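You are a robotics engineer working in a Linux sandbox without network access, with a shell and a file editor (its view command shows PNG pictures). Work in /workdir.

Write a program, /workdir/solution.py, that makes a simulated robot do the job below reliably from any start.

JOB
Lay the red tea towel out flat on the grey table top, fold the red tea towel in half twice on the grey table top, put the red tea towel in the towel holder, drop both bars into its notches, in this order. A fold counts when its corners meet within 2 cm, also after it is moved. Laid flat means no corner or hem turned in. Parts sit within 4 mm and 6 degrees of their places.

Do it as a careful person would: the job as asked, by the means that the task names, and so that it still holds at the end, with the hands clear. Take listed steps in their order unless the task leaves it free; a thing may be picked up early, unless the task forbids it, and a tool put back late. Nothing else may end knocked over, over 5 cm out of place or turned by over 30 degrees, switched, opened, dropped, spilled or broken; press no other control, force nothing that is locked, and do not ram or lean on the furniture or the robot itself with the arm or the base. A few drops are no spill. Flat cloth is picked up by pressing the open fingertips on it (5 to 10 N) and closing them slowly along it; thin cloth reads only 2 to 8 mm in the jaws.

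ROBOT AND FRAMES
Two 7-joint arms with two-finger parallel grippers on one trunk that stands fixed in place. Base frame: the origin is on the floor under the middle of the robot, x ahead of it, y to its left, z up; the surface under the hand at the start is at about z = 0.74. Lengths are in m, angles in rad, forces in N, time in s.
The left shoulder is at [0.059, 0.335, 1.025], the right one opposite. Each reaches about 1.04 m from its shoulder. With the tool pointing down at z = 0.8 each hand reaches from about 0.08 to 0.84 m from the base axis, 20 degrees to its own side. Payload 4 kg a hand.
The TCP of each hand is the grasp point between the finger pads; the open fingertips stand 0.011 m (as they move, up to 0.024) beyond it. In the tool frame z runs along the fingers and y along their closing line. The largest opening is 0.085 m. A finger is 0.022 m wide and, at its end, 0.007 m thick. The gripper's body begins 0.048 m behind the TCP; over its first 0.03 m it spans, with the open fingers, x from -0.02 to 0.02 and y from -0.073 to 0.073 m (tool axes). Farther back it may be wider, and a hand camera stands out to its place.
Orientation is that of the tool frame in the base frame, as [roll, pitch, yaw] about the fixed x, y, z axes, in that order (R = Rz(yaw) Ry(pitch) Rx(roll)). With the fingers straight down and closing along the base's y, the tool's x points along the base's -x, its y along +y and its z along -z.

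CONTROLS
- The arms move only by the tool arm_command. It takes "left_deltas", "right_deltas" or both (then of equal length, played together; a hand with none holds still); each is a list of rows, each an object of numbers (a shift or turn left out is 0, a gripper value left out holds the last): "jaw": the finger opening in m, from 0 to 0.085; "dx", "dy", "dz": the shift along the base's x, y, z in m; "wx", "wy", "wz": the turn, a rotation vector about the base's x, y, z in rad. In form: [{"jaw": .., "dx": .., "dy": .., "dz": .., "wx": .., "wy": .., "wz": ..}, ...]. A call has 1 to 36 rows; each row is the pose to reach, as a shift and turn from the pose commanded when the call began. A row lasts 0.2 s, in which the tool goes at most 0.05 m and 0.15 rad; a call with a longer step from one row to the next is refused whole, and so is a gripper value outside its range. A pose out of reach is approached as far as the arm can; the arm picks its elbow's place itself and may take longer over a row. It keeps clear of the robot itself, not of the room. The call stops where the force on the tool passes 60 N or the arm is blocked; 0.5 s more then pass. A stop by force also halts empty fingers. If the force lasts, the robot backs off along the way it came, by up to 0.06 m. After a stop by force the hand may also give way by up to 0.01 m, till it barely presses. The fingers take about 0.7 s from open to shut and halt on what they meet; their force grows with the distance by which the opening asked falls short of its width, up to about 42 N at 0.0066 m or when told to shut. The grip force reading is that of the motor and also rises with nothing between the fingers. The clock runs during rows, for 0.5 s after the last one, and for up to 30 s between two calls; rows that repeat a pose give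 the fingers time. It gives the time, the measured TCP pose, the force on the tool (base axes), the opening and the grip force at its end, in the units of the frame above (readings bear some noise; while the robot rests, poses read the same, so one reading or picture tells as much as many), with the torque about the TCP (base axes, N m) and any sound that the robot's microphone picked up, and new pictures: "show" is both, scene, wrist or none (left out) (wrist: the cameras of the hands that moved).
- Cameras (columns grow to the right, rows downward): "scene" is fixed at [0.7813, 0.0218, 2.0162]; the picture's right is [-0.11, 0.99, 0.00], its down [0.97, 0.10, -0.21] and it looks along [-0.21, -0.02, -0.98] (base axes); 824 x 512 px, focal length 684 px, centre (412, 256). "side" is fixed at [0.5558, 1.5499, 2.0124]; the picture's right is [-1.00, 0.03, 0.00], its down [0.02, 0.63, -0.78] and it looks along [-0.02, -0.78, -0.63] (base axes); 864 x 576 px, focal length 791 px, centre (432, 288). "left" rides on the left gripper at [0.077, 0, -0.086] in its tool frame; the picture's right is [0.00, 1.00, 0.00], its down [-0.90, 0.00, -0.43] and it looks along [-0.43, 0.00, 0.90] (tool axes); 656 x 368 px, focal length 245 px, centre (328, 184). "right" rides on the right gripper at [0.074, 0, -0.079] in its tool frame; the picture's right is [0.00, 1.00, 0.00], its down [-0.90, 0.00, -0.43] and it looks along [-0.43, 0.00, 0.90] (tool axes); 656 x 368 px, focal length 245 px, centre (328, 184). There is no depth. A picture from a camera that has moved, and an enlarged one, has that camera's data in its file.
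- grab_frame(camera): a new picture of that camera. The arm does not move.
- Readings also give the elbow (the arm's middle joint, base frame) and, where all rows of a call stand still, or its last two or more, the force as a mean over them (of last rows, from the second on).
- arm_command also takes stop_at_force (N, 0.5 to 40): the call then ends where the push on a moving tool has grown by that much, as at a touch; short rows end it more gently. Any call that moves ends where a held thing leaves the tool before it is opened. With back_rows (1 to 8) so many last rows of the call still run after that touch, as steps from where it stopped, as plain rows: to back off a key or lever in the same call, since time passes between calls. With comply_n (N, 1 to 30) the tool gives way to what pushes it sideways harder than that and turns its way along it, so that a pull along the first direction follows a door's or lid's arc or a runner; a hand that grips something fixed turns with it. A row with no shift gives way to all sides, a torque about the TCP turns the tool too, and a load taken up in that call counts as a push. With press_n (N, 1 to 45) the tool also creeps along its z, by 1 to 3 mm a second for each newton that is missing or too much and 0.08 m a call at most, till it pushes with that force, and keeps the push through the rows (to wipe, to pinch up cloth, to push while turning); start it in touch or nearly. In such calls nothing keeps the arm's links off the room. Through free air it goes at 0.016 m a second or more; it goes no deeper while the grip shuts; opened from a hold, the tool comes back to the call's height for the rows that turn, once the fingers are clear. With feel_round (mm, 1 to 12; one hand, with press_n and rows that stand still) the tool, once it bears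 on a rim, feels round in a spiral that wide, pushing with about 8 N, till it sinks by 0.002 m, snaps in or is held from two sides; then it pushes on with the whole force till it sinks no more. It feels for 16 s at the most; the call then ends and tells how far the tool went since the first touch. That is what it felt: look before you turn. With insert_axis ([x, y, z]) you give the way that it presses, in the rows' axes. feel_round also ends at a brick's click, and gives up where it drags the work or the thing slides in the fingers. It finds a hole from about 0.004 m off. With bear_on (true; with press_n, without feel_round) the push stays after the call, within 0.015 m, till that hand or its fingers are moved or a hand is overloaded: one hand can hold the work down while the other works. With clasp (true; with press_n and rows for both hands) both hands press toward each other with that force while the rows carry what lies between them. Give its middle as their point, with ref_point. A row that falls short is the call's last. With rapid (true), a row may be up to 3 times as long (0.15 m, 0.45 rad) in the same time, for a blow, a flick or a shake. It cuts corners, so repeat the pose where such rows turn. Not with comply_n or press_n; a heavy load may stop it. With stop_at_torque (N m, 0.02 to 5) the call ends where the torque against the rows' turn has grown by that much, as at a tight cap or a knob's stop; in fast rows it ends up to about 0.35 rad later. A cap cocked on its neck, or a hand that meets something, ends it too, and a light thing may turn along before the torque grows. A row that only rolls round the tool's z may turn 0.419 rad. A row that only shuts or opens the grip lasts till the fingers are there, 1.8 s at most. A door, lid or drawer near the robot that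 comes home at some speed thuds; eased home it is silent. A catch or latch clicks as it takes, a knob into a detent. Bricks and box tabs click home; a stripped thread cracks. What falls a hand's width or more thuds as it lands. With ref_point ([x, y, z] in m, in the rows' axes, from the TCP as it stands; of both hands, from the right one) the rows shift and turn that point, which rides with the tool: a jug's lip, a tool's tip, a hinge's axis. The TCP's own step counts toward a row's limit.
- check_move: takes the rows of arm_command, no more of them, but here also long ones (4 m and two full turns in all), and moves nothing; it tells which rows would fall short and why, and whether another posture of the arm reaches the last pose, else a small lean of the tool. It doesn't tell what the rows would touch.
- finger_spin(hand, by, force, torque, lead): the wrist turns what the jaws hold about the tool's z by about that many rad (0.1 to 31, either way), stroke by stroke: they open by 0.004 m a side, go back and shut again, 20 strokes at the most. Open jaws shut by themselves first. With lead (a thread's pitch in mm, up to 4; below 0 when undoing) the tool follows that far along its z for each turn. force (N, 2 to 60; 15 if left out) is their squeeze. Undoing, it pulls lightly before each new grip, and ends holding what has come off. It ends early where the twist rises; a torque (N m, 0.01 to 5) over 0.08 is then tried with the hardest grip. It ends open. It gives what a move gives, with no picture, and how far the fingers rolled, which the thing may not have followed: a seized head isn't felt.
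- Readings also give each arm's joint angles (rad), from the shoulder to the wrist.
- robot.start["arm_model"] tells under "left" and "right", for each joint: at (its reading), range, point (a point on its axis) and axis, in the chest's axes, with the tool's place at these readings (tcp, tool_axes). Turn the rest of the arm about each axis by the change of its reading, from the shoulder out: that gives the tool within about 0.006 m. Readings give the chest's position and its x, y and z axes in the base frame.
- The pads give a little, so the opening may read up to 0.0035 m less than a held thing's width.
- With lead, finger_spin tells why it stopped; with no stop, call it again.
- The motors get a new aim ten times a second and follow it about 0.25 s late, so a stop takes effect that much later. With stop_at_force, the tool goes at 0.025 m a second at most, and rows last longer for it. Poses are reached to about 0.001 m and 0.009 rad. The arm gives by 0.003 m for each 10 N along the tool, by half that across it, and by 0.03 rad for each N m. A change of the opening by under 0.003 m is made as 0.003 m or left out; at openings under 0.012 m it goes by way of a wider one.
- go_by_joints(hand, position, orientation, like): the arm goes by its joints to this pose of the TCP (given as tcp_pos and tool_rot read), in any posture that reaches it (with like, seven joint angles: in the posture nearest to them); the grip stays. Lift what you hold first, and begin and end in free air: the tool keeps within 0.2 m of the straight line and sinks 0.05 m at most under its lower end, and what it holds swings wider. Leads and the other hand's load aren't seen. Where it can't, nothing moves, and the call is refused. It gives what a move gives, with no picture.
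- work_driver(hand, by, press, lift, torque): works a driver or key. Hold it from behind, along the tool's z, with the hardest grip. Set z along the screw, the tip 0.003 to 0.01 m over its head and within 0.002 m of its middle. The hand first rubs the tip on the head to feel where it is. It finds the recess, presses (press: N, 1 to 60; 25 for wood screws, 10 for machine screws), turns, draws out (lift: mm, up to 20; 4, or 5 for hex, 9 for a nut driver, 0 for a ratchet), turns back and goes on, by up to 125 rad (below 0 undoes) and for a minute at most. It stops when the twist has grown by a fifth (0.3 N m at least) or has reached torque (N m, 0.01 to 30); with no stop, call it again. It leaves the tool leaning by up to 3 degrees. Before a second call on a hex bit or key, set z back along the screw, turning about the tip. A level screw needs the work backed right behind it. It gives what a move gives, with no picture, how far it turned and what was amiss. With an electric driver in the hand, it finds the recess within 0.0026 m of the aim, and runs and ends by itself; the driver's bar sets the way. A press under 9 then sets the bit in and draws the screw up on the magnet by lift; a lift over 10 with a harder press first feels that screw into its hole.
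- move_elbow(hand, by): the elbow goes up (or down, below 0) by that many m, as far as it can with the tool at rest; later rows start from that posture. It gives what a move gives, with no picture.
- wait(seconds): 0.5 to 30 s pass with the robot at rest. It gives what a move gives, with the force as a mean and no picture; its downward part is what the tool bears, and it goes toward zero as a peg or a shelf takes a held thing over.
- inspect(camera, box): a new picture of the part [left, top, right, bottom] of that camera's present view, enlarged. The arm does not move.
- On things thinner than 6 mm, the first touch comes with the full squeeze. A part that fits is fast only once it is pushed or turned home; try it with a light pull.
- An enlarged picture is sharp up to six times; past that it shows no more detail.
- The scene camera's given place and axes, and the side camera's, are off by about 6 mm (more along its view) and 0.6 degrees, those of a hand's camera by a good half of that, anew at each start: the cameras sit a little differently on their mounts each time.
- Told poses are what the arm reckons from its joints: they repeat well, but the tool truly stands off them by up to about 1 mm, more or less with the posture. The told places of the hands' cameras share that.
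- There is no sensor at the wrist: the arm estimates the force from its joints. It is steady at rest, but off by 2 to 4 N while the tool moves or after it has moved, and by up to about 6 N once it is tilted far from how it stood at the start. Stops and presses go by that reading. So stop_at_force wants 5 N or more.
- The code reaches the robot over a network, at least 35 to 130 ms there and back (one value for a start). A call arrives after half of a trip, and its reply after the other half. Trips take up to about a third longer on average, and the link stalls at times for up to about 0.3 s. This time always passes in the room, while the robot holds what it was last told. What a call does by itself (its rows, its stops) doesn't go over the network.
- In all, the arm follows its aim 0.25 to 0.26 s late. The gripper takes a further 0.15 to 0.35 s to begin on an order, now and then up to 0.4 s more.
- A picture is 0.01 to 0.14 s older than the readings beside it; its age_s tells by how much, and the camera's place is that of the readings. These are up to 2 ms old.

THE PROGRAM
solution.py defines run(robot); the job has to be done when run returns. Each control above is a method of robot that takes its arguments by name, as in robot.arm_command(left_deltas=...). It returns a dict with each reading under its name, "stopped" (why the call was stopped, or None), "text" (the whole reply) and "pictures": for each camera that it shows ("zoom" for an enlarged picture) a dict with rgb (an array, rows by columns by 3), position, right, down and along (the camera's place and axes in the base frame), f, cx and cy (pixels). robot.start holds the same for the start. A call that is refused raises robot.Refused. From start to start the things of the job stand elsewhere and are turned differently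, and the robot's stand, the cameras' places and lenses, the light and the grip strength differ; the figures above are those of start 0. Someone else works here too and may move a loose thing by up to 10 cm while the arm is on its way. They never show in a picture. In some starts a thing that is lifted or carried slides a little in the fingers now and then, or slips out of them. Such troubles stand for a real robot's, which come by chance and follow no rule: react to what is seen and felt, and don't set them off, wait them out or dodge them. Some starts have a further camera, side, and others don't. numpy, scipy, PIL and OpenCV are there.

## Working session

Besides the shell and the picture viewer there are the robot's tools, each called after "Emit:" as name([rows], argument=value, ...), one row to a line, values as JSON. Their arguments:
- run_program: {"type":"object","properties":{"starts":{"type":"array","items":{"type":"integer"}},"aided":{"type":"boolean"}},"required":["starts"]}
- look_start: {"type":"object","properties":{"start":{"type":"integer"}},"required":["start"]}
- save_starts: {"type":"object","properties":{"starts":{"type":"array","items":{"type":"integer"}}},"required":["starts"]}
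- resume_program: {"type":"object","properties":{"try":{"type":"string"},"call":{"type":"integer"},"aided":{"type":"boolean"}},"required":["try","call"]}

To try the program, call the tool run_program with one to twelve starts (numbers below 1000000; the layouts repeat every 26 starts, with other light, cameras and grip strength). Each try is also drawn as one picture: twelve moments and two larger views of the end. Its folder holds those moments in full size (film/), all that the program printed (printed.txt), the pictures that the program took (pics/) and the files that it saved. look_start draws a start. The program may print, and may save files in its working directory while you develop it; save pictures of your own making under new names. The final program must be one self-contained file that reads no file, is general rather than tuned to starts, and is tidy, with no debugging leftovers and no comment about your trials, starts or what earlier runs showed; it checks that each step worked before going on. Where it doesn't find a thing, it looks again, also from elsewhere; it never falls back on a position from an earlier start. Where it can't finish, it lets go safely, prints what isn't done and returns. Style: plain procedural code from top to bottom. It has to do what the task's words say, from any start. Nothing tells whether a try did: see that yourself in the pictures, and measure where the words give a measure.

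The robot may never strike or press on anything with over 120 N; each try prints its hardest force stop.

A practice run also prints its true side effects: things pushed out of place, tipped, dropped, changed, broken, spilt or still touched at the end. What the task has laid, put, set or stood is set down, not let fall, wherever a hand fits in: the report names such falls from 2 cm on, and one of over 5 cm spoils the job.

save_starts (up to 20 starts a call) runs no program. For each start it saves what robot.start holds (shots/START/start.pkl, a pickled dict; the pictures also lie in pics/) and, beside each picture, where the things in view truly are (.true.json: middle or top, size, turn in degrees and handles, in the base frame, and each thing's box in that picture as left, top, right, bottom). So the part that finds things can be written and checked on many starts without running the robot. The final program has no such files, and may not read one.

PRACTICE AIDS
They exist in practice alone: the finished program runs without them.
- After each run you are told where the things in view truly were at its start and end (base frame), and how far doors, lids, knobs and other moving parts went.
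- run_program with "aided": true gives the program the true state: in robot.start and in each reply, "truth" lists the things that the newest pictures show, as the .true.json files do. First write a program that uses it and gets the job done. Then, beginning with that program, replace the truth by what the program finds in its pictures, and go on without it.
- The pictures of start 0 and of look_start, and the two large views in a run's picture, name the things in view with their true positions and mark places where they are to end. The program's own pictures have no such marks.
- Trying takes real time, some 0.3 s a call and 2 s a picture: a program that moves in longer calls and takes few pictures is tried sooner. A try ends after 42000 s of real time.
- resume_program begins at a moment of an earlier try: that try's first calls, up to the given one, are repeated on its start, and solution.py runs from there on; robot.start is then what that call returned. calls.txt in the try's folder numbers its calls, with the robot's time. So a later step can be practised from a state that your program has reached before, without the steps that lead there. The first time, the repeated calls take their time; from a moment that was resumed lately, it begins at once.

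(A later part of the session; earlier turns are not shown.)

```bash
cd /workdir; cat find.py bars.py
```

```text
# ---------------------------------------------------------------- finding the table, the holder and the bars

def ramp(values, zero, one):
    return np.clip((values - zero) / (one - zero), 0.0, 1.0)


def looks_like(rgb, shown):
    """How much each place looks like the table, the holder's pale wood and a bar's dark wood, from 0 to 1."""
    red, yellow, light = tints(rgb, shown)
    return {"table": ramp(np.hypot(red, yellow), 0.13, 0.07) * ramp(np.abs(light), 0.7, 0.45),
            "holder": ramp(yellow, 0.08, 0.42) * ramp(red, 0.8, 0.6),
            "bar": ramp(red, 0.07, 0.19) * ramp(red, 0.95, 0.75) * ramp(light, -0.05, -0.3) * ramp(yellow - 0.5 * red, 0.25, 0.15) * ramp(yellow - 0.3 * red, -0.03, 0.03)}


def table_edge(pics, low, high, axis, sign):
    """Where between low and high the grey top begins (sign 1) or ends (sign -1) along x (axis 0) or y (axis 1); None if not seen."""
    cell, steps, seen = 0.002, 0.0, 0.0
    for pic in pics:
        rgb, shown = from_above(pic, low, high, 0.0, cell)
        if shown.sum() > 500:
            rgb = cv2.blur(rgb, (7, 1) if axis == 0 else (1, 7))
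            grey, plain = looks_like(rgb, shown)["table"] > 0.3, tints(rgb, shown)[0] < 0.4
            tone, grey, plain, shown = (np.moveaxis(a, axis, 0)[::-sign] for a in (np.log(rgb + 6.0), grey, plain, shown))
            shown = ndimage.binary_erosion(shown[:-4] & shown[4:], np.ones((1, 9)))
            change = np.minimum(np.linalg.norm(tone[4:] - tone[:-4], axis=2), 0.15)
            steps, seen = steps + (change * (shown & grey[:-4] & plain[4:])).sum(1), seen + shown.sum(1)
    rows = np.arange(low[axis], high[axis], cell)[::-sign][2:-2]
    step = steps / np.maximum(seen, 100) * np.ones(len(rows))
    sharp = np.flatnonzero(step > max(0.05, 0.7 * step.max()))
    return float(np.mean(rows[sharp[sharp < sharp[0] + 5]])) if len(sharp) else None


def best_match(pic, kind, low, high, height, shape, ring, angles):
    """Candidates (score, x, y, angle), the best first, for a filled rectangle of that kind with a clear ring round it."""
    cell = 0.004
    if "table" in S:
        low, high = np.maximum(low, [S["table"]["near"] - 0.03, S["wall"] - 0.01]), np.minimum(high, [S["table"]["far"] + 0.01, S["table"]["left"] + 0.02])
    rgb, shown = from_above(pic, low, high, height, cell)
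    likeness = looks_like(cv2.GaussianBlur(rgb, (0, 0), 0.5), shown)[kind].astype(np.float32)
    field = np.where(shown, likeness - 0.5, 0.0).astype(np.float32)
    reach = np.arange(-(k := int(norm(shape) / 2 / cell) + 8), k + 1) * cell
    x, y = np.meshgrid(reach, reach, indexing="ij")
    scores = []
    for angle in angles:
        out = np.maximum(np.abs(x * math.cos(angle) + y * math.sin(angle)) - shape[0] / 2, np.abs(y * math.cos(angle) - x * math.sin(angle)) - shape[1] / 2)
        inside, outside = (out < 0) & (out > -0.012), (out > 0.004) & (out < 0.004 + ring)
        scores.append(cv2.filter2D(field, -1, (inside / inside.sum() - outside / outside.sum()).astype(np.float32), borderType=cv2.BORDER_CONSTANT))
    score, turned = np.max(scores, 0), np.argmax(scores, 0)
    peaks = np.argwhere((score == ndimage.maximum_filter(score, 7)) & (score > 0.3))
    return sorted(((score[i, j], low[0] + i * cell, low[1] + j * cell, angles[turned[i, j]]) for i, j in peaks), reverse=True)


def placed(pose, points):
    """Points given in a thing's own axes, in the base frame."""
    return pose[:2] + np.outer(points[:, 0], along(pose[2])) + np.outer(points[:, 1], across(along(pose[2])))


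def fit_edges(pic, kind, pose, model):
    """Refines a pose (x, y, angle, height of the foot) by edge points (u, v, top, bottom, outward u, outward v); None if they don't fit."""
    pose, model, eye = np.array(pose, float), np.array(model, float), np.array(pic["position"])
    rgb, shown = from_above(pic, pose[:2] - 0.3, pose[:2] + 0.3, 0.0, 0.004)
    for reach in (0.021, 0.006, 0.003):
        steps = np.arange(-reach - 0.003, reach + 0.0031, 0.00025)
        points, normals = placed(pose, model), placed(np.r_[0.0, 0.0, pose[2]], model[:, 4:])
        z = TOP + np.where(np.sum((eye[:2] - points) * normals, 1) < 0, model[:, 2], model[:, 3])
        xy = points[:, None] + steps[:, None] * normals[:, None]
        colours, free = sample(pic, np.dstack([xy, np.broadcast_to(z[:, None] + pose[3], xy.shape[:2])]))
        like = looks_like(np.vstack([colours.reshape(-1, 3), rgb[shown]]), np.r_[np.zeros(free.size, bool), np.ones(shown.sum(), bool)])
        like = like[kind][:free.size].reshape(free.shape)
        slope = np.abs(ndimage.gaussian_filter1d(colours[..., 0] - colours[..., 2], 3, axis=1, order=1, mode="nearest"))
        edge = (slope / (np.median(slope.max(1)) + 1e-6))[:, 12:-12] * ramp(like[:, :-24] - like[:, 24:], 0.1, 0.4)
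        edge *= free[:, :-24] & free[:, 24:]
        good = edge.max(1) > 0.35
        if min(np.sum(good & (model[:, 4:] @ side > 0.5)) for side in ((1, 0), (-1, 0), (0, 1), (0, -1))) < 3:
            return None
        rays = ((points + steps[12:-12][edge.argmax(1)][:, None] * normals - eye[:2]) / (eye[2] - z - pose[3])[:, None])[good]

        def misfit(p):
            return np.sum((eye[:2] + rays * (eye[2] - z[good] - p[3])[:, None] - placed(p, model[good])) * normals[good], 1)

        fit = optimize.least_squares(misfit, pose, loss="soft_l1" if reach > 0.01 else "cauchy", f_scale=0.0006)
        pose = fit.x
    S["fit"] = (kind, int(good.sum()), len(good), round(float(np.median(np.abs(fit.fun))), 5))
    return pose if np.median(np.abs(fit.fun)) < 0.0012 and good.mean() > 0.35 else None


def rough_holder(pic, low, high):
    """The holder's pose (x, y, angle of its short sides, 0), or None."""
    found = best_match(pic, "holder", low, high, RIM, HOLDER, 0.016, np.radians(np.arange(-45, 46, 3)))
    return np.r_[found[0][1:], 0.0] if found else None


def exact_holder(pic, pose):
    clear = [v for v in np.linspace(-0.156, 0.156, 53) if abs(abs(v) - NOTCH_AT - 0.003) > 0.032]
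    model = [(s * HOLDER[0] / 2, v, RIM, 0.0, s, 0) for s in (-1, 1) for v in clear]
    model += [(u, s * HOLDER[1] / 2, RIM, 0.0, 0, s) for s in (-1, 1) for u in np.linspace(-0.11, 0.11, 25)]
    return fit_edges(pic, "holder", pose, model)


def rough_bars(pic, low, high):
    """The poses (x, y, angle, height of the foot) of the bars that the picture shows, the plainest first."""
    found, bars, eye = [], [], np.array(pic["position"])
    for foot in (0.0, 0.02, NOTCH_FLOOR - 0.004, 0.055):
        matches = best_match(pic, "bar", low, high, foot + CAP / 2, (BAR, SHAFT), 0.008, np.radians(np.arange(-88, 91, 2)))
        found += [(*match, foot) for match in matches]

    def differ(a, b):
        sight = [(p[:2] - eye[:2]) * (eye[2] - TOP) / (eye[2] - TOP - p[3]) for p in (a, b)]
        return abs((sight[0] - sight[1]) @ across(along(b[2]))) > 0.02 or abs(wrap(a[2] - b[2], math.pi)) > 0.4

    for score, *pose in sorted(found, reverse=True):
        if score > 0.42 and all(differ(np.array(pose), bar) for bar in bars):
            bars.append(np.array(pose))
    return bars[:2]


def exact_bar(pic, pose):
    model = [(u, s * SHAFT / 2, (CAP + SHAFT) / 2, (CAP - SHAFT) / 2, 0, s) for s in (-1, 1) for u in np.linspace(-0.105, 0.105, 12)]
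    model += [(s * BAR / 2, v, CAP - 0.001, 0.001, s, 0) for s in (-1, 1) for v in np.linspace(-0.007, 0.007, 10)]
    return fit_edges(pic, "bar", pose, model)
# ---------------------------------------------------------------- the bars

def box_corners(pose, size, height):
    """The corners of a level rectangle round a pose."""
    return [at(p, height) for p in placed(pose, np.array([[-1, -1], [-1, 1], [1, 1], [1, -1]]) * size / 2)]


def see_holder():
    """Measures the holder from above with the right hand's camera; gives its pose and the enlarged picture."""
    for tries in range(5):
        guess = S["holder"]
        jaw = 0.0 if holds("right") else 0.085
        pic = look({"right": {**over("right", guess[:2], math.pi, 0.44 + 0.02 * tries, 0.22), "jaw": jaw}})["right"]
        pose = rough_holder(pic, guess[:2] - 0.35, guess[:2] + 0.35)
        if pose is not None and norm(pose[:2] - guess[:2]) < 0.025:
            pic = enlarged("right", pic, box_corners(pose, HOLDER + (0.13, 0.08), RIM))
            exact = exact_holder(pic, pose)
            keep("holder", pic["rgb"]); dump("holder", pic); log("holder", pose, exact is not None and exact.round(4).tolist(), S.get("fit"), truth_of("towel holder"))
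            if exact is not None:
                S["holder"] = np.r_[exact[:3], 0.0]
                return S["holder"], pic
        elif pose is None:
            pose = rough_holder(grab("scene"), *EVERYWHERE)
        S["holder"] = guess if pose is None else pose
    raise Trouble("the holder is not found")


def notch_line(holder, side):
    """The pose of a bar that sits in the holder's left (side 1) or right (side -1) pair of notches."""
    return np.r_[holder[:2] + side * NOTCH_AT * across(along(holder[2])), holder[2], NOTCH_FLOOR - (CAP - SHAFT) / 2]


def lies_on(bar, line):
    return norm(bar[:2] - line[:2]) < 0.05 and abs((bar[:2] - line[:2]) @ across(along(line[2]))) < 0.015 and abs(wrap(bar[2] - line[2], math.pi)) < 0.1


def shows_bar(pic, line):
    """Whether the picture shows a bar's dark wood along most of the line."""
    low, cell = line[:2] - 0.2, 0.002
    likeness = looks_like(*from_above(pic, low, low + 0.4, line[3] + (CAP + SHAFT) / 2, cell))["bar"]
    spots = placed(line, np.outer(np.linspace(-0.13, 0.13, 53), [1.0, 0.0]))
    return ndimage.map_coordinates(likeness, ((spots - low) / cell).T, order=1).mean() > 0.3


def sits(bar, line):
    """Whether a measured bar lies where a seated one does."""
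    if bar is None:
        return False
    off = np.r_[(bar - line)[:2] @ turn([0, 0, line[2]])[:2, :2], wrap(bar[2] - line[2], math.pi), bar[3] - line[3]]
    log("seated?", off.round(4).tolist(), S.get("fit"))
    return bool(np.all(np.abs(off) < [0.003, 0.004, 0.025, 0.005]))


def loose_bars(holder, taken):
    """Yields rough poses of bars that are not in their notches, looking in one place after the other."""
    for offset in ((-0.2, 0.0), (0.0, 0.0), None, (-0.1, 0.25), (0.2, 0.0)):
        if offset is None:
            bars = rough_bars(grab("scene"), *EVERYWHERE)
        else:
            xy = holder[:2] + offset
            bars = rough_bars(look({"right": {**over("right", xy, math.pi, 0.4), "jaw": 0.05}})["right"], xy - 0.35, xy + 0.35)
        log("bars at", offset, [b.round(3).tolist() for b in bars])
        yield from (bar for bar in sorted(bars, key=lambda b: (b[3] < 0.03, b[0])) if not any(lies_on(bar, line) for line in taken))


def see_bar(guess):
    """Measures a bar from close above; None if it is not there."""
    for _ in range(3):
        yaw = math.pi + wrap(guess[2] + math.pi / 2, math.pi)
        pic = look({"right": {**over("right", guess[:2], yaw, guess[3] + 0.24, 0.1), "jaw": 0.05}})["right"]
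        bars = rough_bars(pic, guess[:2] - 0.28, guess[:2] + 0.28)
        bar = min(bars, key=lambda b: norm(b[:2] - guess[:2]) + 2 * abs((b[:2] - guess[:2]) @ across(along(guess[2]))), default=None)
        if bar is None:
            return None
        if norm(bar[:2] - guess[:2]) < 0.025:
            pic = enlarged("right", pic, box_corners(bar, np.array([BAR + 0.07, 0.12]), bar[3]))
            exact = exact_bar(pic, bar)
            keep("bar", pic["rgb"]); dump("bar", pic); log("bar", bar, exact is not None and exact.round(4).tolist(), S.get("fit"), truth_of("dark wooden bar"))
            if exact is not None:
                return np.r_[exact[:3], exact[3] if exact[3] > 0.006 else 0.0]
        guess = bar
    return None


def bar_grip(pose, yaw, offset, pitch, lift=0.0):
    """The hand's goal on a bar's shaft, so far from its middle and leaning along it by pitch."""
    tip = at(pose[:2] + offset * along(yaw), pose[3] + CAP / 2 + lift) + (0.008 - 0.008 * abs(pitch)) * tool_axes(yaw, pitch * along(yaw))[:, 2]
    return {"tip": tip, "yaw": yaw, "lean": pitch * along(yaw)}


def plan_grip(bar, line, holder):
    """Yaws at the bar and at its notches, offset and pitch with which the arm reaches both and the fingers clear the prongs."""
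    prongs = placed(holder, np.array([(u * HOLDER[0] / 2, v * NOTCH_AT + w) for u in (-1, 1) for v in (-1, 1) for w in (-0.02, 0.0, 0.02)]))
    plans = []
    for yaws in ((wrap(bar[2], math.pi) + i * math.pi, line[2] + j * math.pi) for i in range(3) for j in range(3)):
        for offset in np.linspace(-0.06, 0.06, 13):
            near = np.abs((prongs - bar[:2] - offset * along(yaws[0])) @ np.array([along(yaws[0]), across(along(yaws[0]))]).T)
            touches = np.any((near[:, 0] < 0.026) & (near[:, 1] < 0.054))
            for pitch in np.linspace(-0.5, 0.5, 11):
                plans.append((abs(offset) * 8 + abs(pitch) + touches + 0.05 * abs(yaws[0] - yaws[1]) + 0.1 * abs(yaws[1] - math.pi), *yaws, offset, pitch))
    for _, first, second, offset, pitch in sorted(plans):
        goals = [bar_grip(pose, yaw, offset, pitch, lift) for pose, yaw in ((bar, first), (line, second)) for lift in (0.0, 0.08)]
        spans = [posture("right", g["tip"], tool_axes(g["yaw"], g["lean"])) for g in goals]
        if all(0.277 < s < 0.71 and b < 1.88 for s, b in spans) and all(yaw_room("right", g["tip"], g["yaw"]) > 0.3 for g in goals):
            return first, second, offset, pitch
    raise Retry("a bar is out of reach")


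def lower(goal):
    """Lowers the right hand gently to its goal; gives by how much something keeps it higher."""
    move({"right": goal}, speed=0.02, stop_at_force=6)
    return tip_of("right")[2] - goal["tip"][2]


def check_bar_held():
    if not SHAFT - 0.005 < width("right") < SHAFT + 0.002:
        raise Retry("the bar is not in the hand")


def rise(height):
    move({"right": {"tip": at(S["right"]["tip"], max(height, S["right"]["tip"][2] - TOP))}})


def set_bar(bar, side):
    """Takes a bar and lowers it into a pair of notches, shifting it lengthwise if an end cap lands on the prongs."""
    line = notch_line(S["holder"], side)
    first, second, offset, pitch = plan_grip(bar, line, S["holder"])
    log("plan", first, second, offset, pitch)
    move({"right": [{**bar_grip(bar, first, offset, pitch, 0.09), "jaw": 0.026}, bar_grip(bar, first, offset, pitch, 0.025)]})
    if lower(bar_grip(bar, first, offset, pitch)) > 0.005:
        raise Retry("the fingers met something beside the bar")
    move({"right": [{"jaw": 0.0}, {}, {}, {}]})
    check_bar_held()
    carry = CARRY - line[3]
    move({"right": [bar_grip(bar, first, offset, pitch, max(0.01, CARRY - bar[3])), bar_grip(line, second, offset, pitch, carry)]}, speed=0.12)
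    check_bar_held()
    line = notch_line(see_holder()[0], side)
    second += wrap(line[2] - second, math.pi)
    move({"right": [bar_grip(line, second, offset, pitch, carry), bar_grip(line, second, offset, pitch, 0.032)]}, speed=0.12)
    check_bar_held()
    heights = []
    for shift in (0.0, 0.003, -0.003, 0.006, -0.006, 0.01, -0.01, 0.0):
        goal = bar_grip(line, second, offset + shift, pitch)
        if heights:
            move({"right": [{"tip": S["right"]["tip"] + 0.005 * UP}, {"tip": goal["tip"] + (heights[-1] + 0.005) * UP}]})
        heights.append(lower(goal)); log("shift", shift, "high", heights[-1])
        if heights[-1] < max(0.007, heights[0] - 0.006):
            return


def drop_bars():
    """Goes on until the pictures show a bar seated in each pair of notches."""
    for _ in range(8):
        try:
            holder, pic = see_holder()
            lines = {side: notch_line(holder, side) for side in (-1, 1)}
            taken = [side for side, line in lines.items() if shows_bar(pic, line)]
            seated = [side for side, line in lines.items() if len(taken) == 2 and (sits(exact_bar(pic, line), line) or sits(see_bar(line), line))]
            log("seated", seated, "taken", taken)
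            if len(seated) == 2:
                return
            side = next(s for s in lines if s not in (seated if len(taken) == 2 else taken))
            others = [lines[s] for s in taken if s != side]
            guesses = [lines[side]] if side in taken else loose_bars(holder, others)
            bar = next((b for b in map(see_bar, guesses) if b is not None and not any(lies_on(b, line) for line in others)), None)
            if bar is None:
                raise Retry("no loose bar is seen")
            set_bar(bar, side)
        except (Retry, Trouble) as why:
            log("again:", str(why)[:70])
            if holds("right"):
                lower({"tip": at(S["right"]["tip"], 0.003)})
        move({"right": [{"jaw": 0.026}, {}, {}, {}]})
        rise(0.14)
    raise Trouble("the bars are not both in their notches")
```

```bash
cd /workdir; cat tools/story.py; ls keep077 keep078; for d in keep077/*; do echo "== $d"; python3 tools/story.py $d 2>/dev/null | cut -c1-1500; done | head -c 28000
```

```text
import sys,re
for r in sys.argv[1:]:
    t=0; out=[]
    for l in open(r+'/log.txt').read().split('\n'):
        m=re.match(r'\[(\w+)\] t=([\d.]+)',l)
        if m: t=int(float(m.group(2)))
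        l=re.sub(r'0\.(\d{3})\d*',lambda m:str(int(m.group(1))),l.strip())
        if l.startswith('spread'): out.append(f'\n  {t}s sp'+l[7:])
        elif l.startswith(('hems','blunt','diagonal','hem span','weak','again','AGAIN','FLAT','FOLD','IN','BARS','TROUBLE','STACK','bow','lift:')): out.append(l[:75].replace('strokes ','').replace("'",'').replace(', ',',').replace('left: ','L').replace('right: ','R').replace('diagonal span','D').replace('hem span','H'))
        elif l.startswith('box'): out.append('box('+','.join(l.split(']')[1].split('[')[0].split()[1:])+')')
    print('==',r.split('/')[-1],' '.join(out))
keep077:
077_start0
077_start1
077_start11
077_start13
077_start14
077_start16
077_start18
077_start2
077_start3
077_start5
077_start7
077_start8

keep078:
078_start1
078_start11
078_start13
078_start15
078_start17
078_start18
078_start2
078_start3
078_start4
078_start5
078_start6
078_start8
== keep077/077_start0
== 077_start0 
  13s sp204 hems [] D 587 H 435 
  96s sp950 
  117s sp957 hems [([721,455],[724,-23]),([431,493],[0.38,2])] 
  144s sp1.0107 hems [([377,0.44],[0.41,-58])] 
  179s sp1.0246 box(492,357,8,4) box(490,355,5,5) FLAT FOLD1 box(495,178,7,7) box(493,176,7,8) FOLD2 box(247,178,3,4) IN box(245,178,3,2) BARS
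== keep077/077_start1
== 077_start1 
  15s sp229 hems [] weak D 589 H 438 
  113s sp812 
  135s sp815 hems [([412,13],[0.41,-446])] 
  163s sp948 hems [([726,-16],[0.73,-469]),([371,-19],[373,-483])] 
  196s sp891 hems [([726,-0.01],[742,-468]),([398,0.01],[0.38,-456])] 
  223s sp953 box(457,357,6,5) box(457,356,6,4) hems [([732,-13],[729,-469]),([376,-7],[0.37,-471])] 
  251s sp954 box(461,354,8,7) box(459,353,7,7) hems [([747,-13],[738,-477]),([407,11],[385,-455])] 
  279s sp954 box(457,357,6,5) box(457,357,7,5) hems [([732,-13],[735,-469]),([376,-0.01],[375,-475])] D 577 H 420 
  366s sp831 hems [([401,-6],[409,-468])] 
  392s sp948 hems [([733,-15],[735,-462]),([0.38,-8],[375,-474])] 
  425s sp953 box(459,356,7,6) box(456,355,6,7) hems [([379,-6],[379,-472])] 
  453s sp949 box(455,358,7,6) box(455,357,7,5) hems [([0.73,-13],[727,-467]),([373,-14],[377,-0.48])] 
  482s sp952 box(458,356,9,5) box(456,356,10,6) hems [([714,-15],[733,-474]),([375,-8],[375,-473])] TROUBLE time cap
== keep077/077_start11
== 077_start11 
  15s sp205 hems [] lift: stopped in row 3 (left hand): the held thing left the tool; the comma weak D 592 H 456 
  115s sp872 
  138s sp875 hems [([436,134],[401,-365])] 
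  170s sp946 hems [([395,116],[378,-386])] 
  203s sp1.014 box(493,353,9,7) box(491,353,9,7) FLAT FOLD1 box(0.5,184,10,6) box(498,183,10,6) FOLD2 box(239,182,7,13) IN box(242,185,5,5) again: no loose bar is seen again: no loose bar is seen again: no loose bar is seen again: no loose bar is seen again: no loose bar is seen TROUBLE time cap
== keep077/077_start13
== 077_start13 
  16s sp192 hems [] D 573 H 426 
  103s sp928 
  129s sp923 hems [([705,424],[755,-36]),([377,425],[408,-74])] 
  154s sp1.0259 hems [([733,435],[734,-58]),([377,436],[374,-62])] 
  189s sp1.0163 box(490,355,7,8) box(488,355,7,8) FLAT FOLD1 box(494,180,10,7) box(492,177,9,7) FOLD2 box(245,178,5,5) IN box(245,179,7,4) BARS
== keep077/077_start14
== 077_start14 
  11s sp0.19 hems [] D 577 H 434 
  96s sp918 
  119s sp908 hems [([0.44,413],[451,-87])] 
  146s sp1.0304 hems [([773,0.41],[775,-83]),([416,413],[415,-89])] lift: stopped in row 4 (left hand): the held thing left the tool; the comma weak 
  168s sp1.0188 hems [([767,404],[765,-94]),([413,397],[421,-95])] 
  194s sp1.0367 box(498,357,4,2) box(495,355,3,4) FLAT FOLD1 box(499,179,6,6) box(496,177,5,7) FOLD2 box(249,177,2,3) IN box(246,177,2,1) TROUBLE time cap
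== keep077/077_start16
== 077_start16 
  14s sp172 hems [] weak D 576 H 447 
  108s sp862 
  130s sp873 hems [] D 579 H 428 
  215s sp872 hems [([704,422],[731,-27]),([395,435],[429,-65])] 
  242s sp1.0275 hems [([727,0.45],[731,-42]),([377,456],[378,-37])] 
  276s sp1.0213 box(495,353,9,5) box(492,351,9,5) hems [([761,442],[742,-39]),([412,458],[391,-43])] 
  304s sp1.0293 box(496,356,9,3) box(494,355,7,4) FLAT FOLD1 box(499,179,8,5) box(497,177,9,7) FOLD2 box(246,179,4,5) IN box(246,178,3,3) BARS
== keep077/077_start18
== 077_start18 
  15s sp208 hems [] D 591 H 425 
  108s sp793 hems [([505,452],[576,-44])] 
  135s sp1.0322 
  157s sp1.0265 hems [([843,455],[0.86,-32]),([495,448],[503,-52])] 
  192s sp1.0291 box(497,355,7,5) box(495,353,6,7) FLAT weak FOLD1 box(500,180,5,6) box(498,178,5,7) FOLD2 box(243,180,7,6) IN box(246,181,4,5) BARS
== keep077/077_start2
== 077_start2 
  15s sp185 hems [] weak weak D 580 H 428 
  125s sp810 
  146s sp810 hems [([0.48,74],[407,-0.42])] 
  175s sp934 hems [([715,58],[0.73,-432]),([378,49],[394,-445])] 
  208s sp1.0227 box(493,355,8,6) box(490,353,6,6) FLAT weak FOLD1 box(500,176,9,7) box(497,174,8,6) AGAIN: the hanging corners are not firmly held 
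  316s sp187 hems [] D 433 D 453 D 535 H 466 
  495s sp790 hems [([418,21],[474,-474])] TROUBLE time cap
== keep077/077_start3
== 077_start3 
  15s sp175 hems [] again: no free end 
  67s sp182 hems [] again: the towel is not where it was 
  78s sp182 hems [] again: the towel is not where it was 
  89s sp183 hems [] again: the towel is not where it was 
  100s sp182 hems [] again: the towel is not where it was 
  111s sp182 hems [] again: the towel is not where it was 
  122s sp182 hems [] again: the towel is not where it was 
  132s sp181 hems [] again: the towel is not where it was 
  143s sp181 hems [] again: the towel is not where it was 
  154s sp181 hems [] again: the towel is not where it was 
  166s sp182 hems [] again: the towel is not where it was 
  178s sp183 hems [] again: the towel is not where it was 
  189s sp182 hems [] again: the towel is not where it was 
  200s sp182 hems [] again: the towel is not where it was TROUBLE the towel does not lie flat
== keep077/077_start5
== 077_start5 
  11s sp168 hems [] D 534 D 530 D 542 
  181s sp589 hems [] D 592 H 449 
  265s sp907 
  286s sp918 hems [([719,461],[722,-26])] 
  319s sp917 hems [([709,0.46],[0.71,-29])] 
  353s sp921 box(488,323,14,7) box(486,322,13,7) hems [([0.71,458],[713,-35])] 
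  382s sp926 box(492,323,14,5) box(489,321,13,6) hems [([721,464],[705,-33])] 
  409s sp934 box(495,323,15,6) box(492,323,13,7) hems [([729,466],[715,-37])] 
  437s sp938 box(492,326,14,6) box(491,324,13,6) hems [([716,462],[717,-36])] again: a place to be looked at is out of reach 
  479s sp228 hems [] TROUBLE time cap
== keep077/077_start7
== 077_start7 
  15s sp207 hems [] D 588 H 436 
  97s sp0.88 
  122s sp867 hems [([0.43,274],[398,-0.22])] 
  157s sp1.0176 hems [([734,258],[718,-239]),([386,266],[368,-231])] 
  190s sp1.0266 box(495,355,4,5) box(492,353,4,6) FLAT FOLD1 box(498,179,6,5) box(495,177,5,7) FOLD2 box(239,184,5,8) IN box(245,181,4,3) again: no loose bar is seen again: no loose bar is seen again: no loose bar is seen again: no loose bar is seen again: no loose bar is seen again: no loose bar is seen TROUBLE time cap
== keep077/077_start8
== 077_start8 
  15s sp205 hems [] D 584 H 427 
  104s sp883 
  124s sp879 hems [([0.4,271],[392,-227])] 
  156s sp1.0239 hems [([0.73,0.26],[0.73,-233]),([378,262],[375,-238])] 
  190s sp1.0055 box(490,351,6,7) box(487,351,7,8) FLAT FOLD1 box(496,185,12,9) box(496,184,12,9) AGAIN: the corners of the first fold do not meet 
  229s sp539 hems [([548,226],[541,-268]),([375,234],[349,-261])] lift: stopped in row 3 (right hand): the held thing left the tool; the comm weak 
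  252s sp537 hems [([552,0.24],[542,-262]),([0.38,239],[351,-251])] 
  279s sp638 hems [] weak D 574 H 438 
  376s sp927 hems [([731,241],[718,-233]),([444,309],[373,-184])] 
  407s sp941 hems [([713,254],[711,-238]),([385,255],[377,-243])] 
  432s sp1.0176 box(493,353,9,5) box(490,352,9,6) hems [([725,252],[742,-235]),([376,256],[396,-245])] 
  460s sp1.027 box(494,357,9,4) box(493,358,8,4) hems [([731,0.26],[729,-237]),([0.38,259],[374,-235])] 
  489s sp1.0091 box(487,352,9,8) box(486,351,9,9) FLAT TROUBLE time cap
```

```bash
cd /workdir; for d in keep078/*; do python3 tools/story.py $d 2>/dev/null | cut -c1-400; done | head -c 28000; for d in keep077/*; do echo $d $(tail -1 $d/log.txt | cut -c1-70); done
```

```text
== 078_start1 
  15s sp229 D 590 H 457 
  103s sp905 
  124s sp911 box(484,321,6,15) hems [[2,4]] {} 
  149s sp1.0213 box(491,356,8,7) hems [[4,3],[9,4]] {L1} 
  164s sp1.0255 box(492,357,5,7) hems [[3,2],[5,4]] {} 
  192s sp1.0319 box(495,358,4,3) box(493,358,5,4) blunt [[5,5],[0,1]] FLAT bow [-3,-2] [246,-246] FOLD1 box(496,181,6,4) box(494,180,6,5) lift: stopped in row 4 (right hand): the held thing left the tool; the comm weak lift: stopped in row 4 (right hand): the held thing left the tool; the comm weak FOLD2 box(237,189,11,8) STACK top short [-1,-11] weave 332 AGAIN: the corners of the second fold do 
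  314s sp272 weak weak weak again: a tip of the towel cannot be pinched 
  393s sp179 D 580 H 438 
  482s sp875 box(473,313,11,25) hems [[7,3]] {} 
  507s sp1.0044 box(486,354,10,7) hems [[4,2],[2,12]] {R1} TROUBLE time cap
== 078_start11 
  15s sp205 D 590 H 452 
  103s sp864 
  124s sp869 box(488,303,9,10) hems [[3,3]] {} 
  149s sp1.036 box(497,358,10,4) hems [[0,1],[15,5]] {L1} 
  164s sp792 D 591 H 439 
  259s sp885 box(486,314,22,15) hems [[1,3]] {} 
  283s sp1.034 box(497,358,11,6) hems [[1,1],[17,5]] {L1} 
  297s sp771 D 583 H 440 
  385s sp887 box(485,312,15,14) hems [[1,7]] {} 
  410s sp954 box(496,329,11,13) hems [[15,5]] {L1} 
  425s sp726 D 591 H 436 
  511s sp867 box(483,307,22,17) hems [[0,4]] {} TROUBLE time cap
== 078_start13 
  16s sp192 weak D 577 H 426 
  116s sp828 
  134s sp821 box(459,302,19,40) hems [[4,2]] {} 
  162s sp1.0097 box(489,353,10,10) hems [[1,3],[4,12]] {R1} 
  178s sp792 weak D 589 H 437 
  270s sp870 box(473,313,12,15) hems [[4,1]] {} 
  299s sp1.0095 box(488,356,8,5) hems [[0,0],[3,10]] {R1} 
  315s sp817 D 589 weak H 424 
  417s sp865 box(468,313,14,35) hems [[4,3]] {} 
  446s sp1.0181 box(0.49,357,8,5) hems [[1,0],[5,13]] {R1} 
  461s sp782 weak D 566 TROUBLE time cap
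== 078_start15 
  13s sp216 weak D 587 H 437 
  113s sp885 
  134s sp860 box(478,305,10,18) hems [[3,5]] {} lift: stopped in row 4 (right hand): the held thing left the tool; the comm weak 
  148s sp883 box(488,310,16,12) hems [[1,3]] {} 
  172s sp915 box(493,317,6,24) hems [[7,12]] {R1} 
  186s sp705 D 589 H 437 
  277s sp877 box(481,310,12,29) hems [[3,3]] {} 
  301s sp1.0122 box(490,353,9,7) hems [[1,4],[5,11]] {R1} 
  316s sp810 D 590 H 438 
  401s sp869 box(476,308,10,0.02) hems [[8,3]] {} 
  426s sp1.0181 box(491,354,9,7) hems [[2,1],[4,10]] {R1} 
  442s sp805 weak D 579 TROUBLE time cap
== 078_start17 
  15s sp215 D 430 D 590 D 591 H 452 
  188s sp925 
  211s sp926 box(493,323,7,4) hems [[2,9]] {} 
  237s sp1.0277 box(493,358,6,4) hems [[1,4],[5,4]] {} 
  264s sp1.0281 box(493,357,5,5) box(491,358,5,6) blunt [[7,1],[2,4]] FLAT bow [-4,-3] [245,-246] FOLD1 box(496,178,8,7) box(493,177,8,7) FOLD2 box(237,185,6,8) STACK top short [-0.0,1] weave 510 IN box(247,182,4,3) STACK top short [-1,3] weave 570 BARS
== 078_start18 
  15s sp209 D 591 H 421 
  111s sp896 
  133s sp885 box(460,327,21,23) hems [[4,3]] {} 
  162s sp1.0267 box(493,358,8,4) hems [[2,2],[12,4]] {L1} 
  177s sp355 D 593 H 448 
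  261s sp964 box(483,333,19,20) hems [[3,3]] {} 
  287s sp950 box(492,329,7,16) hems [[13,3]] {L1} 
  302s sp358 D 568 H 450 
  390s sp988 box(484,350,10,9) hems [[4,11]] {} 
  416s sp1.0131 box(491,353,10,9) hems [[1,6],[8,4]] {} 
  442s sp1.0285 box(497,356,8,4) box(496,356,8,4) blunt [[4,0],[1,7]] FLAT bow [-5,-1] [248,-248] FOLD1 box(500,180,5,5) box(497,178,4,5) FOLD2 box(233,183,15,9) AGAIN: the layers of the second fold do not lie on each other 
  518s sp257 TROUBLE time cap
== 078_start2 
  15s sp185 weak D 582 H 437 
  112s sp984 
  131s sp992 box(483,350,0.01,12) hems [[2,4]] {} 
  156s sp958 box(494,330,7,29) hems [[4,9]] {} 
  181s sp1.0278 box(496,355,5,5) hems [[4,11],[3,3]] {} 
  206s sp946 box(494,326,5,25) hems [[1,8]] {} 
  234s sp1.0311 box(495,357,5,4) box(493,357,6,4) blunt [[1,14],[2,2]] box(495,357,5,4) hems [[2,13],[3,3]] {L5,R6} 
  298s sp951 box(478,350,31,14) hems [[2,12],[4,3]] {} 
  323s sp950 box(494,327,6,32) hems [[0,4]] {} 
  349s sp1.0284 D 580 H 436 
  435s sp877 box(477,0.31,12,12) hems [[4,6]] {} 
  462s sp1.0321 box(495,358,7,4) hems [[0,10],[7,3]] {} 
  488s sp947 box(494,327,6,27) hems [[4,6]] {} 
  513s sp1.0292 box(496,356,6,4) hems [[1,11],[4,4]] {L5,R5} TROUBLE time cap
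== 078_start3 
  15s sp176 D 453 D 590 H 453 
  152s sp909 
  175s sp905 box(484,321,11,10) hems [[14,3]] {L1} 
  188s sp920 box(488,324,11,6) hems [[6,2]] {} 
  214s sp1.0298 box(494,358,8,4) hems [[10,3],[4,14]] {L1,R1} 
  240s sp823 D 591 H 451 
  326s sp891 box(480,317,10,12) hems [[4,5]] {} 
  351s sp1.0238 box(493,355,8,6) hems [[12,3],[3,7]] {L1} 
  365s sp1.0218 box(493,355,7,6) hems [[12,2],[4,11]] {} 
  390s sp1.0346 box(495,359,7,4) box(493,360,7,4) blunt [[1,12],[1,1]] box(495,359,7,4) hems [[3,11],[3,2]] {R1} 
  408s sp998 box(483,354,10,10) box(481,355,10,10) blunt [[0,9],[2,1]] box(483,354,10,10) hems [[2,8],[3,2]] {} 
  434s sp1.0216 box(490,357,8,8) box(489,357,8,8) blunt [[12,0],[2,6]] box(490,357,8,8) hems [[12,0],[3,5]] {L6,R5} 
  497s sp901 box(470,327,49,33) hems [[4,5]] {} TROUBLE time cap
== 078_start4 
  15s sp212 weak D 592 H 416 
  131s sp915 
  150s sp899 box(454,334,18,21) hems [[3,3]] {} 
  178s sp1.0234 box(492,358,7,5) hems [[0,0],[3,11]] {R1} 
  192s sp790 D 577 H 405 
  285s sp880 box(474,314,10,37) hems [[2,2]] {} 
  313s sp1.0242 box(493,358,7,4) hems [[0,0],[4,10]] {R1} 
  327s sp812 D 572 H 437 
  415s sp889 box(480,313,10,30) hems [[3,2]] {} 
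  444s sp1.022 box(494,355,7,5) hems [[1,0],[4,10]] {R1} 
  458s sp792 D 591 TROUBLE time cap
== 078_start5 
  11s sp168 D 576 H 442 
  90s sp848 
  112s sp862 box(481,304,23,15) hems [[2,13]] {R1} 
  126s sp878 box(479,315,10,17) hems [[1,6]] {} 
  153s sp1.0006 box(486,354,8,7) hems [[0,5],[3,5]] {} 
  179s sp1.0335 box(495,358,5,5) box(494,357,5,4) blunt [[0,1],[2,5]] FLAT bow [-0,-3] [246,-247] FOLD1 box(496,181,6,7) box(495,179,6,7) FOLD2 box(249,178,3,4) STACK top short [2,-1] weave 602 IN box(247,177,3,3) STACK top short [2,0.0] weave 596 again: stopped in row 13 (right hand): the held thing left the tool; the co again: stopped in row 14 (right hand): the force on the tool passed its lim 
== 078_start6 
  10s sp218 D 590 weak H 435 
  111s sp858 
  129s sp853 box(473,305,13,14) hems [[1,3]] {} 
  155s sp1.0168 box(491,355,8,6) hems [[4,11],[9,4]] {} 
  179s sp1.0252 box(497,354,7,6) box(494,352,7,7) blunt [[7,0],[3,2]] FLAT bow [-3,-3] [247,-247] FOLD1 box(499,179,5,6) box(495,177,5,6) lift: stopped in row 4 (right hand): the held thing left the tool; the comm weak FOLD2 AGAIN: the folded towel is not seen whole 
  292s sp248 D 435 D 438 D 437 D 432 
  472s sp530 D 453 TROUBLE time cap
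== 078_start8 
  15s sp205 D 589 weak H 412 
  112s sp919 
  137s sp915 box(471,323,22,23) hems [[4,3]] {} 
  165s sp1.0242 box(493,357,10,5) hems [[2,0],[15,3]] {L1} 
  181s sp777 D 587 D 591 H 421 
  316s sp848 box(475,305,24,19) hems [[1,3]] {} 
  344s sp942 box(493,328,11,11) hems [[13,0]] {L1} 
  358s sp778 D 564 H 393 
  445s sp851 box(471,309,26,30) hems [[3,4]] {} lift: stopped in row 4 (left hand): the held thing left the tool; the comma weak 
  460s sp881 box(486,314,30,28) hems [[3,0]] {} 
  485s sp1.0164 box(493,351,6,6) hems [[3,2],[1,6]] {} 
  510s sp1.032 box(497,357,9,4) box(495,357,9,4) blunt [[12,1],[2,2]] box(497,357,9,4) hems [[13,2],[3,3]] {L1} TROUBLE time cap
keep077/077_start0 gaps [0.007, 0.001, 0.012, 0.004, 0.01, 0.006] [([0.518, -0.274, 0.77]
keep077/077_start1 gaps [0.327, 0.334, 0.439, 0.434, 0.545, 0.55] [] [([0.386, -0.74, 0.7
keep077/077_start11 gaps [0.009, 0.166, 0.144, 0.023, 0.026, 0.15] [([0.618, -0.624, 0.77]
keep077/077_start13 gaps [0.002, 0.023, 0.008, 0.026, 0.024, 0.009] [([0.568, -0.324, 0.77
keep077/077_start14 gaps [0.01, 0.002, 0.013, 0.003, 0.011, 0.004] [] [([0.713, 0.13, 0.75
keep077/077_start16 gaps [0.016, 0.003, 0.019, 0.004, 0.017, 0.003] [([0.618, -0.274, 0.77
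keep077/077_start18 gaps [0.02, 0.006, 0.027, 0.01, 0.025, 0.015] [([0.718, -0.274, 0.77],
keep077/077_start2 gaps [0.164, 0.104, 0.03, 0.084, 0.09, 0.17] [([0.618, -0.674, 0.77],
keep077/077_start3 gaps [0.196, 0.037, 0.064, 0.116, 0.101, 0.145] [] [([0.367, -0.697, 0
keep077/077_start5 gaps [0.096, 0.14, 0.197, 0.151, 0.141, 0.261] [([0.618, -0.274, 0.77]
keep077/077_start7 gaps [0.007, 0.001, 0.012, 0.006, 0.012, 0.006] [([0.518, -0.474, 0.77
keep077/077_start8 gaps [0.031, 0.034, 0.341, 0.336, 0.348, 0.327] [([0.518, -0.474, 0.77
```

```bash
cd /workdir; for d in keep077/* keep078/*; do if grep -q '^corner' $d/log.txt; then echo "== $d"; awk '/^corner/{f=1} f&&/^\[K\]/{print; exit} f&&/^(corner|\[shut\]|   lift|weak|   off)/{print}' $d/log.txt | sed -e 's/real=[0-9]* //' -e 's/F=\[[^]]*\]//g' | cut -c1-190; fi; done; diff <(sed -n '/^def pinch(/,/^def check_hold/p' tools/cloth_077.py) <(sed -n '/^def pinch(/,/^def check_hold/p' cloth.py)
```

```text
== keep077/077_start0
corner [0.549, -0.063] [0.548, -0.061]
[shut] t=227.0 l:[0.389, 0.517, 0.99] y180 w=0.0848  r:[0.527, -0.042, 0.743] y270 w=0.0026 
[K] t=244.4 l:[0.388, 0.351, 0.805] y110 w=0.0023  r:[0.395, 0.308, 0.955] y92 w=0.0026 
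== keep077/077_start11
corner [0.541, -0.356] [0.538, -0.353]
[shut] t=240.3 l:[0.39, 0.224, 0.99] y180 w=0.0848  r:[0.517, -0.335, 0.743] y268 w=0.0056 
[K] t=261.3 l:[0.39, 0.067, 0.794] y108 w=0.002  r:[0.397, 0.019, 0.955] y90 w=0.0024 
== keep077/077_start13
corner [0.547, -0.059] [0.545, -0.058]
[shut] t=231.9 l:[0.39, 0.521, 0.991] y180 w=0.0852  r:[0.524, -0.039, 0.743] y269 w=0.0048 
[K] t=248.2 l:[0.386, 0.353, 0.804] y110 w=0.0024  r:[0.394, 0.311, 0.954] y92 w=0.0024 
== keep077/077_start14
corner [0.592, -0.13] [0.592, -0.128]
[shut] t=235.1 l:[0.433, 0.451, 0.99] y180 w=0.0852  r:[0.57, -0.11, 0.743] y270 w=0.0036 
[K] t=251.1 l:[0.43, 0.285, 0.802] y110 w=0.0024  r:[0.438, 0.24, 0.955] y92 w=0.0029 
== keep077/077_start16
corner [0.551, -0.082] [0.548, -0.08]
[shut] t=347.6 l:[0.39, 0.498, 0.991] y180 w=0.0848  r:[0.527, -0.061, 0.742] y270 w=0.0048 
[K] t=368.1 l:[0.384, 0.331, 0.804] y110 w=0.0029  r:[0.392, 0.289, 0.955] y93 w=0.0023 
== keep077/077_start18
corner [0.645, -0.071] [0.644, -0.071]
[shut] t=241.9 l:[0.483, 0.509, 0.99] y180 w=0.0853  r:[0.622, -0.052, 0.743] y270 w=0.0061 
[K] t=258.2 l:[0.482, 0.342, 0.802] y110 w=0.0024  r:[0.489, 0.298, 0.954] y92 w=0.0024 
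== keep077/077_start2
corner [0.551, -0.415] [0.549, -0.414]
[shut] t=261.0 l:[0.39, 0.165, 0.99] y180 w=0.0853  r:[0.528, -0.396, 0.742] y270 w=0.0047 
[K] t=281.9 l:[0.388, -0.005, 0.808] y110 w=0.0015  r:[0.396, -0.046, 0.955] y92 w=0.0025 
== keep077/077_start7
corner [0.55, -0.277] [0.549, -0.276]
[shut] t=236.3 l:[0.39, 0.303, 0.99] y180 w=0.0848  r:[0.527, -0.258, 0.743] y270 w=0.0048 
[K] t=252.1 l:[0.388, 0.137, 0.801] y110 w=0.0024  r:[0.395, 0.093, 0.954] y92 w=0.0024 
== keep078/078_start1
corner [0.551, -0.464] [0.548, -0.463]
[shut] t=228.0 l:[0.39, 0.116, 0.99] y180 w=0.0851  r:[0.527, -0.445, 0.742] y270 w=0.0069 
   off right 0.0056 stopped in row 4 (right hand): the held thing left the tool; []
   lift: stopped in row 4 (right hand): the held thing left the tool; the comma [0.0]
weak
corner [0.548, -0.463] [0.543, -0.466]
[shut] t=240.9 l:[0.39, 0.117, 0.99] y180 w=0.0851  r:[0.516, -0.448, 0.743] y270 w=0.0055 
   off right 0.0055 stopped in row 4 (right hand): the held thing left the tool; []
   lift: stopped in row 4 (right hand): the held thing left the tool; the comma [0.0]
weak
corner [0.543, -0.466] [0.535, -0.466]
[shut] t=252.3 l:[0.39, 0.115, 0.99] y180 w=0.0851  r:[0.502, -0.449, 0.742] y270 w=0.0032 
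[K] t=273.7 l:[0.36, -0.061, 0.815] y110 w=0.0021  r:[0.368, -0.099, 0.955] y93 w=0.0028 
== keep078/078_start17
corner [0.547, -0.324] [0.548, -0.322]
[shut] t=303.9 l:[0.391, 0.257, 0.99] y180 w=0.0853  r:[0.527, -0.303, 0.742] y269 w=0.0087 
[K] t=320.0 l:[0.39, 0.09, 0.804] y110 w=0.0023  r:[0.397, 0.047, 0.954] y92 w=0.0023 
== keep078/078_start18
corner [0.643, -0.074] [0.641, -0.073]
[shut] t=479.5 l:[0.483, 0.506, 0.99] y180 w=0.0853  r:[0.621, -0.053, 0.743] y270 w=0.0054 
[K] t=495.9 l:[0.478, 0.34, 0.801] y110 w=0.0024  r:[0.487, 0.296, 0.956] y93 w=0.0024 
== keep078/078_start5
corner [0.552, -0.071] [0.551, -0.07]
[shut] t=216.6 l:[0.389, 0.509, 0.991] y180 w=0.0853  r:[0.53, -0.052, 0.742] y270 w=0.0027 
[K] t=232.8 l:[0.389, 0.342, 0.801] y110 w=0.0023  r:[0.398, 0.297, 0.955] y92 w=0.0027 
== keep078/078_start6
corner [0.647, -0.073] [0.646, -0.072]
[shut] t=220.4 l:[0.486, 0.507, 0.99] y180 w=0.0853  r:[0.624, -0.054, 0.743] y270 w=0.0065 
   off right 0.0052 stopped in row 4 (right hand): the held thing left the tool; []
   lift: stopped in row 4 (right hand): the held thing left the tool; the comma [0.0]
weak
corner [0.646, -0.072] [0.648, -0.074]
[shut] t=232.1 l:[0.486, 0.508, 0.99] y180 w=0.0853  r:[0.621, -0.055, 0.743] y270 w=0.0023 
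[K] t=252.3 l:[0.481, 0.338, 0.806] y110 w=0.0021  r:[0.488, 0.294, 0.955] y92 w=0.0023 
2,3c2,18
<     """Takes the cloth's edge, the outer finger starting just off it. A job is (edge, inward, depth, yaw)."""
<     squeeze({h: (edge + depth * inward, inward, depth + 0.012, yaw) for h, (edge, inward, depth, yaw) in jobs.items()}, np.r_[np.linspace(1, 0, 8)[1:], 0.0])
---
>     """Takes the cloth's edge: the inner finger stays pressed on the cloth, and the outer one comes in from just off it.
> 
>     A job is (edge, inward, depth, yaw)."""
>     goals, ways = {}, {}
>     for hand, (edge, inward, depth, yaw) in jobs.items():
>         closing, gap = across(along(yaw)) * np.sign(across(along(yaw)) @ inward), depth + 0.012
>         xy = edge + depth * inward - closing * gap / 2
>         lean = reach_lean(hand, at(xy, 0.0), way=along(yaw), most=0.75)
>         lean = reach_lean(hand, at(xy, 0.0)) if lean is None else lean
>         if lean is None:
>             raise Retry("the towel is out of reach")
>         low = 0.007 - finger_short(gap) + 0.011 * math.sin(norm(lean))
>         goals[hand] = [{"tip": at(xy, 0.06), "yaw": yaw, "lean": lean, "jaw": gap}, {"tip": at(xy, 0.018)}, {"tip": at(xy, low)}]
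>         ways[hand] = np.r_[closing * gap / 2, 0.0]
>     move(goals, speed=0.18)
>     parts = np.r_[np.ones(4), np.linspace(1, 0, 8), 0.0]
>     play({h: [{**S[h], "jaw": S[h]["jaw"] * k, "tip": S[h]["tip"] + (1 - k) * way} for k in parts] for h, way in ways.items()}, press_n=7)
6,13d20
< 
< 
< def curl_up(jobs):
<     """Puckers the cloth just inside its hem and smooths it again, so that the hem curls up and can be taken without being doubled."""
<     gap, least = P["curl"]
<     parts = np.r_[np.linspace(1, least, 7)[1:], least, least, np.linspace(least, 1, 7)[1:], 1.0]
<     squeeze({h: (edge + (0.012 + gap) * inward, inward, gap, yaw) for h, (edge, inward, _, yaw) in jobs.items()}, parts); st("smooth")
<     move({h: {"tip": at(S[h]["tip"], 0.03)} for h in jobs}); st("curled"); snaps("curled", HANDS)
```

```bash
cd /workdir; ls keep078/078_start1 keep078/078_start6 | tr '\n' ' '; ls tools
```

```text
keep078/078_start1: calib.pkl calls.txt film film.png joints.pkl log.txt pics printed.txt solution.py v01_survey.jpg v01_survey.pkl v02_closer.jpg v02_closer.pkl v03_strip.jpg v03_strip.pkl v04_closel.jpg v04_closel.pkl v05_twist.jpg v05_twist.pkl v06_peak.jpg v06_peak.pkl v07_closel.jpg v07_closel.pkl v08_survey.jpg v08_survey.pkl v09_survey.jpg v09_survey.pkl v10_closel.jpg v10_closel.pkl v11_closer.jpg v11_closer.pkl v12_survey.jpg v12_survey.pkl v13_survey.jpg v13_survey.pkl v14_closel.jpg v14_closel.pkl v15_closer.jpg v15_closer.pkl v16_survey.jpg v16_survey.pkl v17_measure.jpg v17_measure.pkl v18_survey.jpg v18_survey.pkl v19_measure.jpg v19_measure.pkl v20_fold.jpg v20_fold.pkl v21_fold.jpg v21_fold.pkl v22_fold.jpg v22_fold.pkl v23_level.jpg v23_level.pkl v24_levelr.jpg v25_holder.jpg v25_holder.pkl v26_stack.jpg v26_stack.pkl v27_survey.jpg v27_survey.pkl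 v28_closer.jpg v28_closer.pkl v29_strip.jpg v29_strip.pkl v30_closel.jpg v30_closel.pkl v31_closel.jpg v31_closel.pkl v32_closel.jpg v32_closel.pkl v33_survey.jpg v33_survey.pkl v34_closer.jpg v34_closer.pkl v35_strip.jpg v35_strip.pkl v36_closel.jpg v36_closel.pkl v37_twist.jpg v37_twist.pkl v38_peak.jpg v38_peak.pkl v39_closer.jpg v39_closer.pkl v40_survey.jpg v40_survey.pkl v41_closel.jpg v41_closel.pkl v42_closer.jpg v42_closer.pkl v43_survey.jpg v43_survey.pkl  keep078/078_start6: calib.pkl calls.txt film film.png joints.pkl log.txt pics printed.txt solution.py v01_survey.jpg v01_survey.pkl v02_closel.jpg v02_closel.pkl v03_strip.jpg v03_strip.pkl v04_closer.jpg v04_closer.pkl v05_twist.jpg v05_twist.pkl v06_peak.jpg v06_peak.pkl v07_closel.jpg v07_closel.pkl v08_closel.jpg v08_closel.pkl v09_survey.jpg v09_survey.pkl v10_survey.jpg v10_survey.pkl v11_closel.jpg v11_closel.pkl v12_closer.jpg v12_closer.pkl v13_survey.jpg v13_survey.pkl v14_closel.jpg v14_closel.pkl v15_closer.jpg v15_closer.pkl v16_survey.jpg v16_survey.pkl v17_measure.jpg v17_measure.pkl v18_survey.jpg v18_survey.pkl v19_measure.jpg v19_measure.pkl v20_fold.jpg v20_fold.pkl v21_fold.jpg v21_fold.pkl v22_level.jpg v22_level.pkl v23_levelr.jpg v24_holder.jpg v24_holder.pkl v25_stack.jpg v25_stack.pkl v26_stack.jpg v26_stack.pkl v27_stack.jpg v27_stack.pkl v28_stack.jpg v28_stack.pkl v29_survey.jpg v29_survey.pkl v30_closel.jpg v30_closel.pkl v31_strip.jpg v31_strip.pkl v32_closer.jpg v32_closer.pkl v33_twist.jpg v33_twist.pkl v34_strip.jpg v34_strip.pkl v35_closel.jpg v35_closel.pkl v36_twist.jpg v36_twist.pkl v37_strip.jpg v37_strip.pkl v38_closer.jpg v38_closer.pkl v39_twist.jpg v39_twist.pkl v40_strip.jpg v40_strip.pkl v41_closel.jpg v41_closel.pkl v42_twist.jpg v42_twist.pkl v43_survey.jpg v43_survey.pkl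 v44_closel.jpg v44_closel.pkl v45_strip.jpg v45_strip.pkl v46_closer.jpg v46_closer.pkl v47_twist.jpg v47_twist.pkl __pycache__
barchk.py
barchk2.py
barchk3.py
bars_068.py
bars_077.py
barset.py
brief.py
build.py
cloth_021.py
cloth_024.py
cloth_028.py
cloth_030.py
cloth_045.py
cloth_052.py
cloth_053.py
cloth_056.py
cloth_075.py
cloth_077.py
cloth_old.py
core_052.py
core_056.py
core_077.py
corners.py
crop.py
curl.py
damage.py
dev_077.py
ed.py
exp009.py
exp_049.py
exp_051.py
exp_062.py
exp_064.py
exp_066.py
f1.py
f1scan.py
f2scan.py
fake.py
fake2.py
fake3.py
flatfit.py
fold_021.py
fold_024.py
fold_028.py
fold_030.py
fold_042.py
fold_043.py
fold_045.py
fold_052.py
fold_053.py
fold_056.py
fold_060.py
fold_066.py
fold_068.py
fold_075.py
fold_077.py
fold_077b.py
guard.py
ik.py
ikfit.py
last.sh
main_052.py
main_053.py
main_060.py
main_066.py
main_075.py
main_077.py
mont.py
names.py
short.py
solution_045.py
solution_051.py
solution_full.py
states.py
story.py
tbars.py
tbars2.py
tedge.py
tfind.py
tfind2.py
twist.py
viewpkl.py
```

```bash
cd /workdir; cat > /tmp/a1.py <<'E'
import glob,cv2,numpy as np
fs=[]
for r in ['keep078/078_start1','keep078/078_start6','keep078/078_start5','keep078/078_start17','keep078/078_start18','keep077/077_start0','keep077/077_start18','keep077/077_start7','keep077/077_start14']:
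    fs+=sorted(glob.glob(r+'/v*_fold.jpg'))
ims=[]
for f in fs:
    im=cv2.imread(f); im=cv2.resize(im[60:190,70:200],None,fx=3,fy=3,interpolation=cv2.INTER_CUBIC)
    cv2.putText(im,f.split('/')[1]+f.split('/')[2][:3],(3,15),0,0.5,(255,255,255),1); ims.append(im)
while len(ims)%4: ims.append(np.zeros_like(ims[0]))
cv2.imwrite('/tmp/m.png',np.vstack([np.hstack(ims[i:i+4]) for i in range(0,len(ims),4)]))
E
python3 /tmp/a1.py
```

```text
(no output)
```

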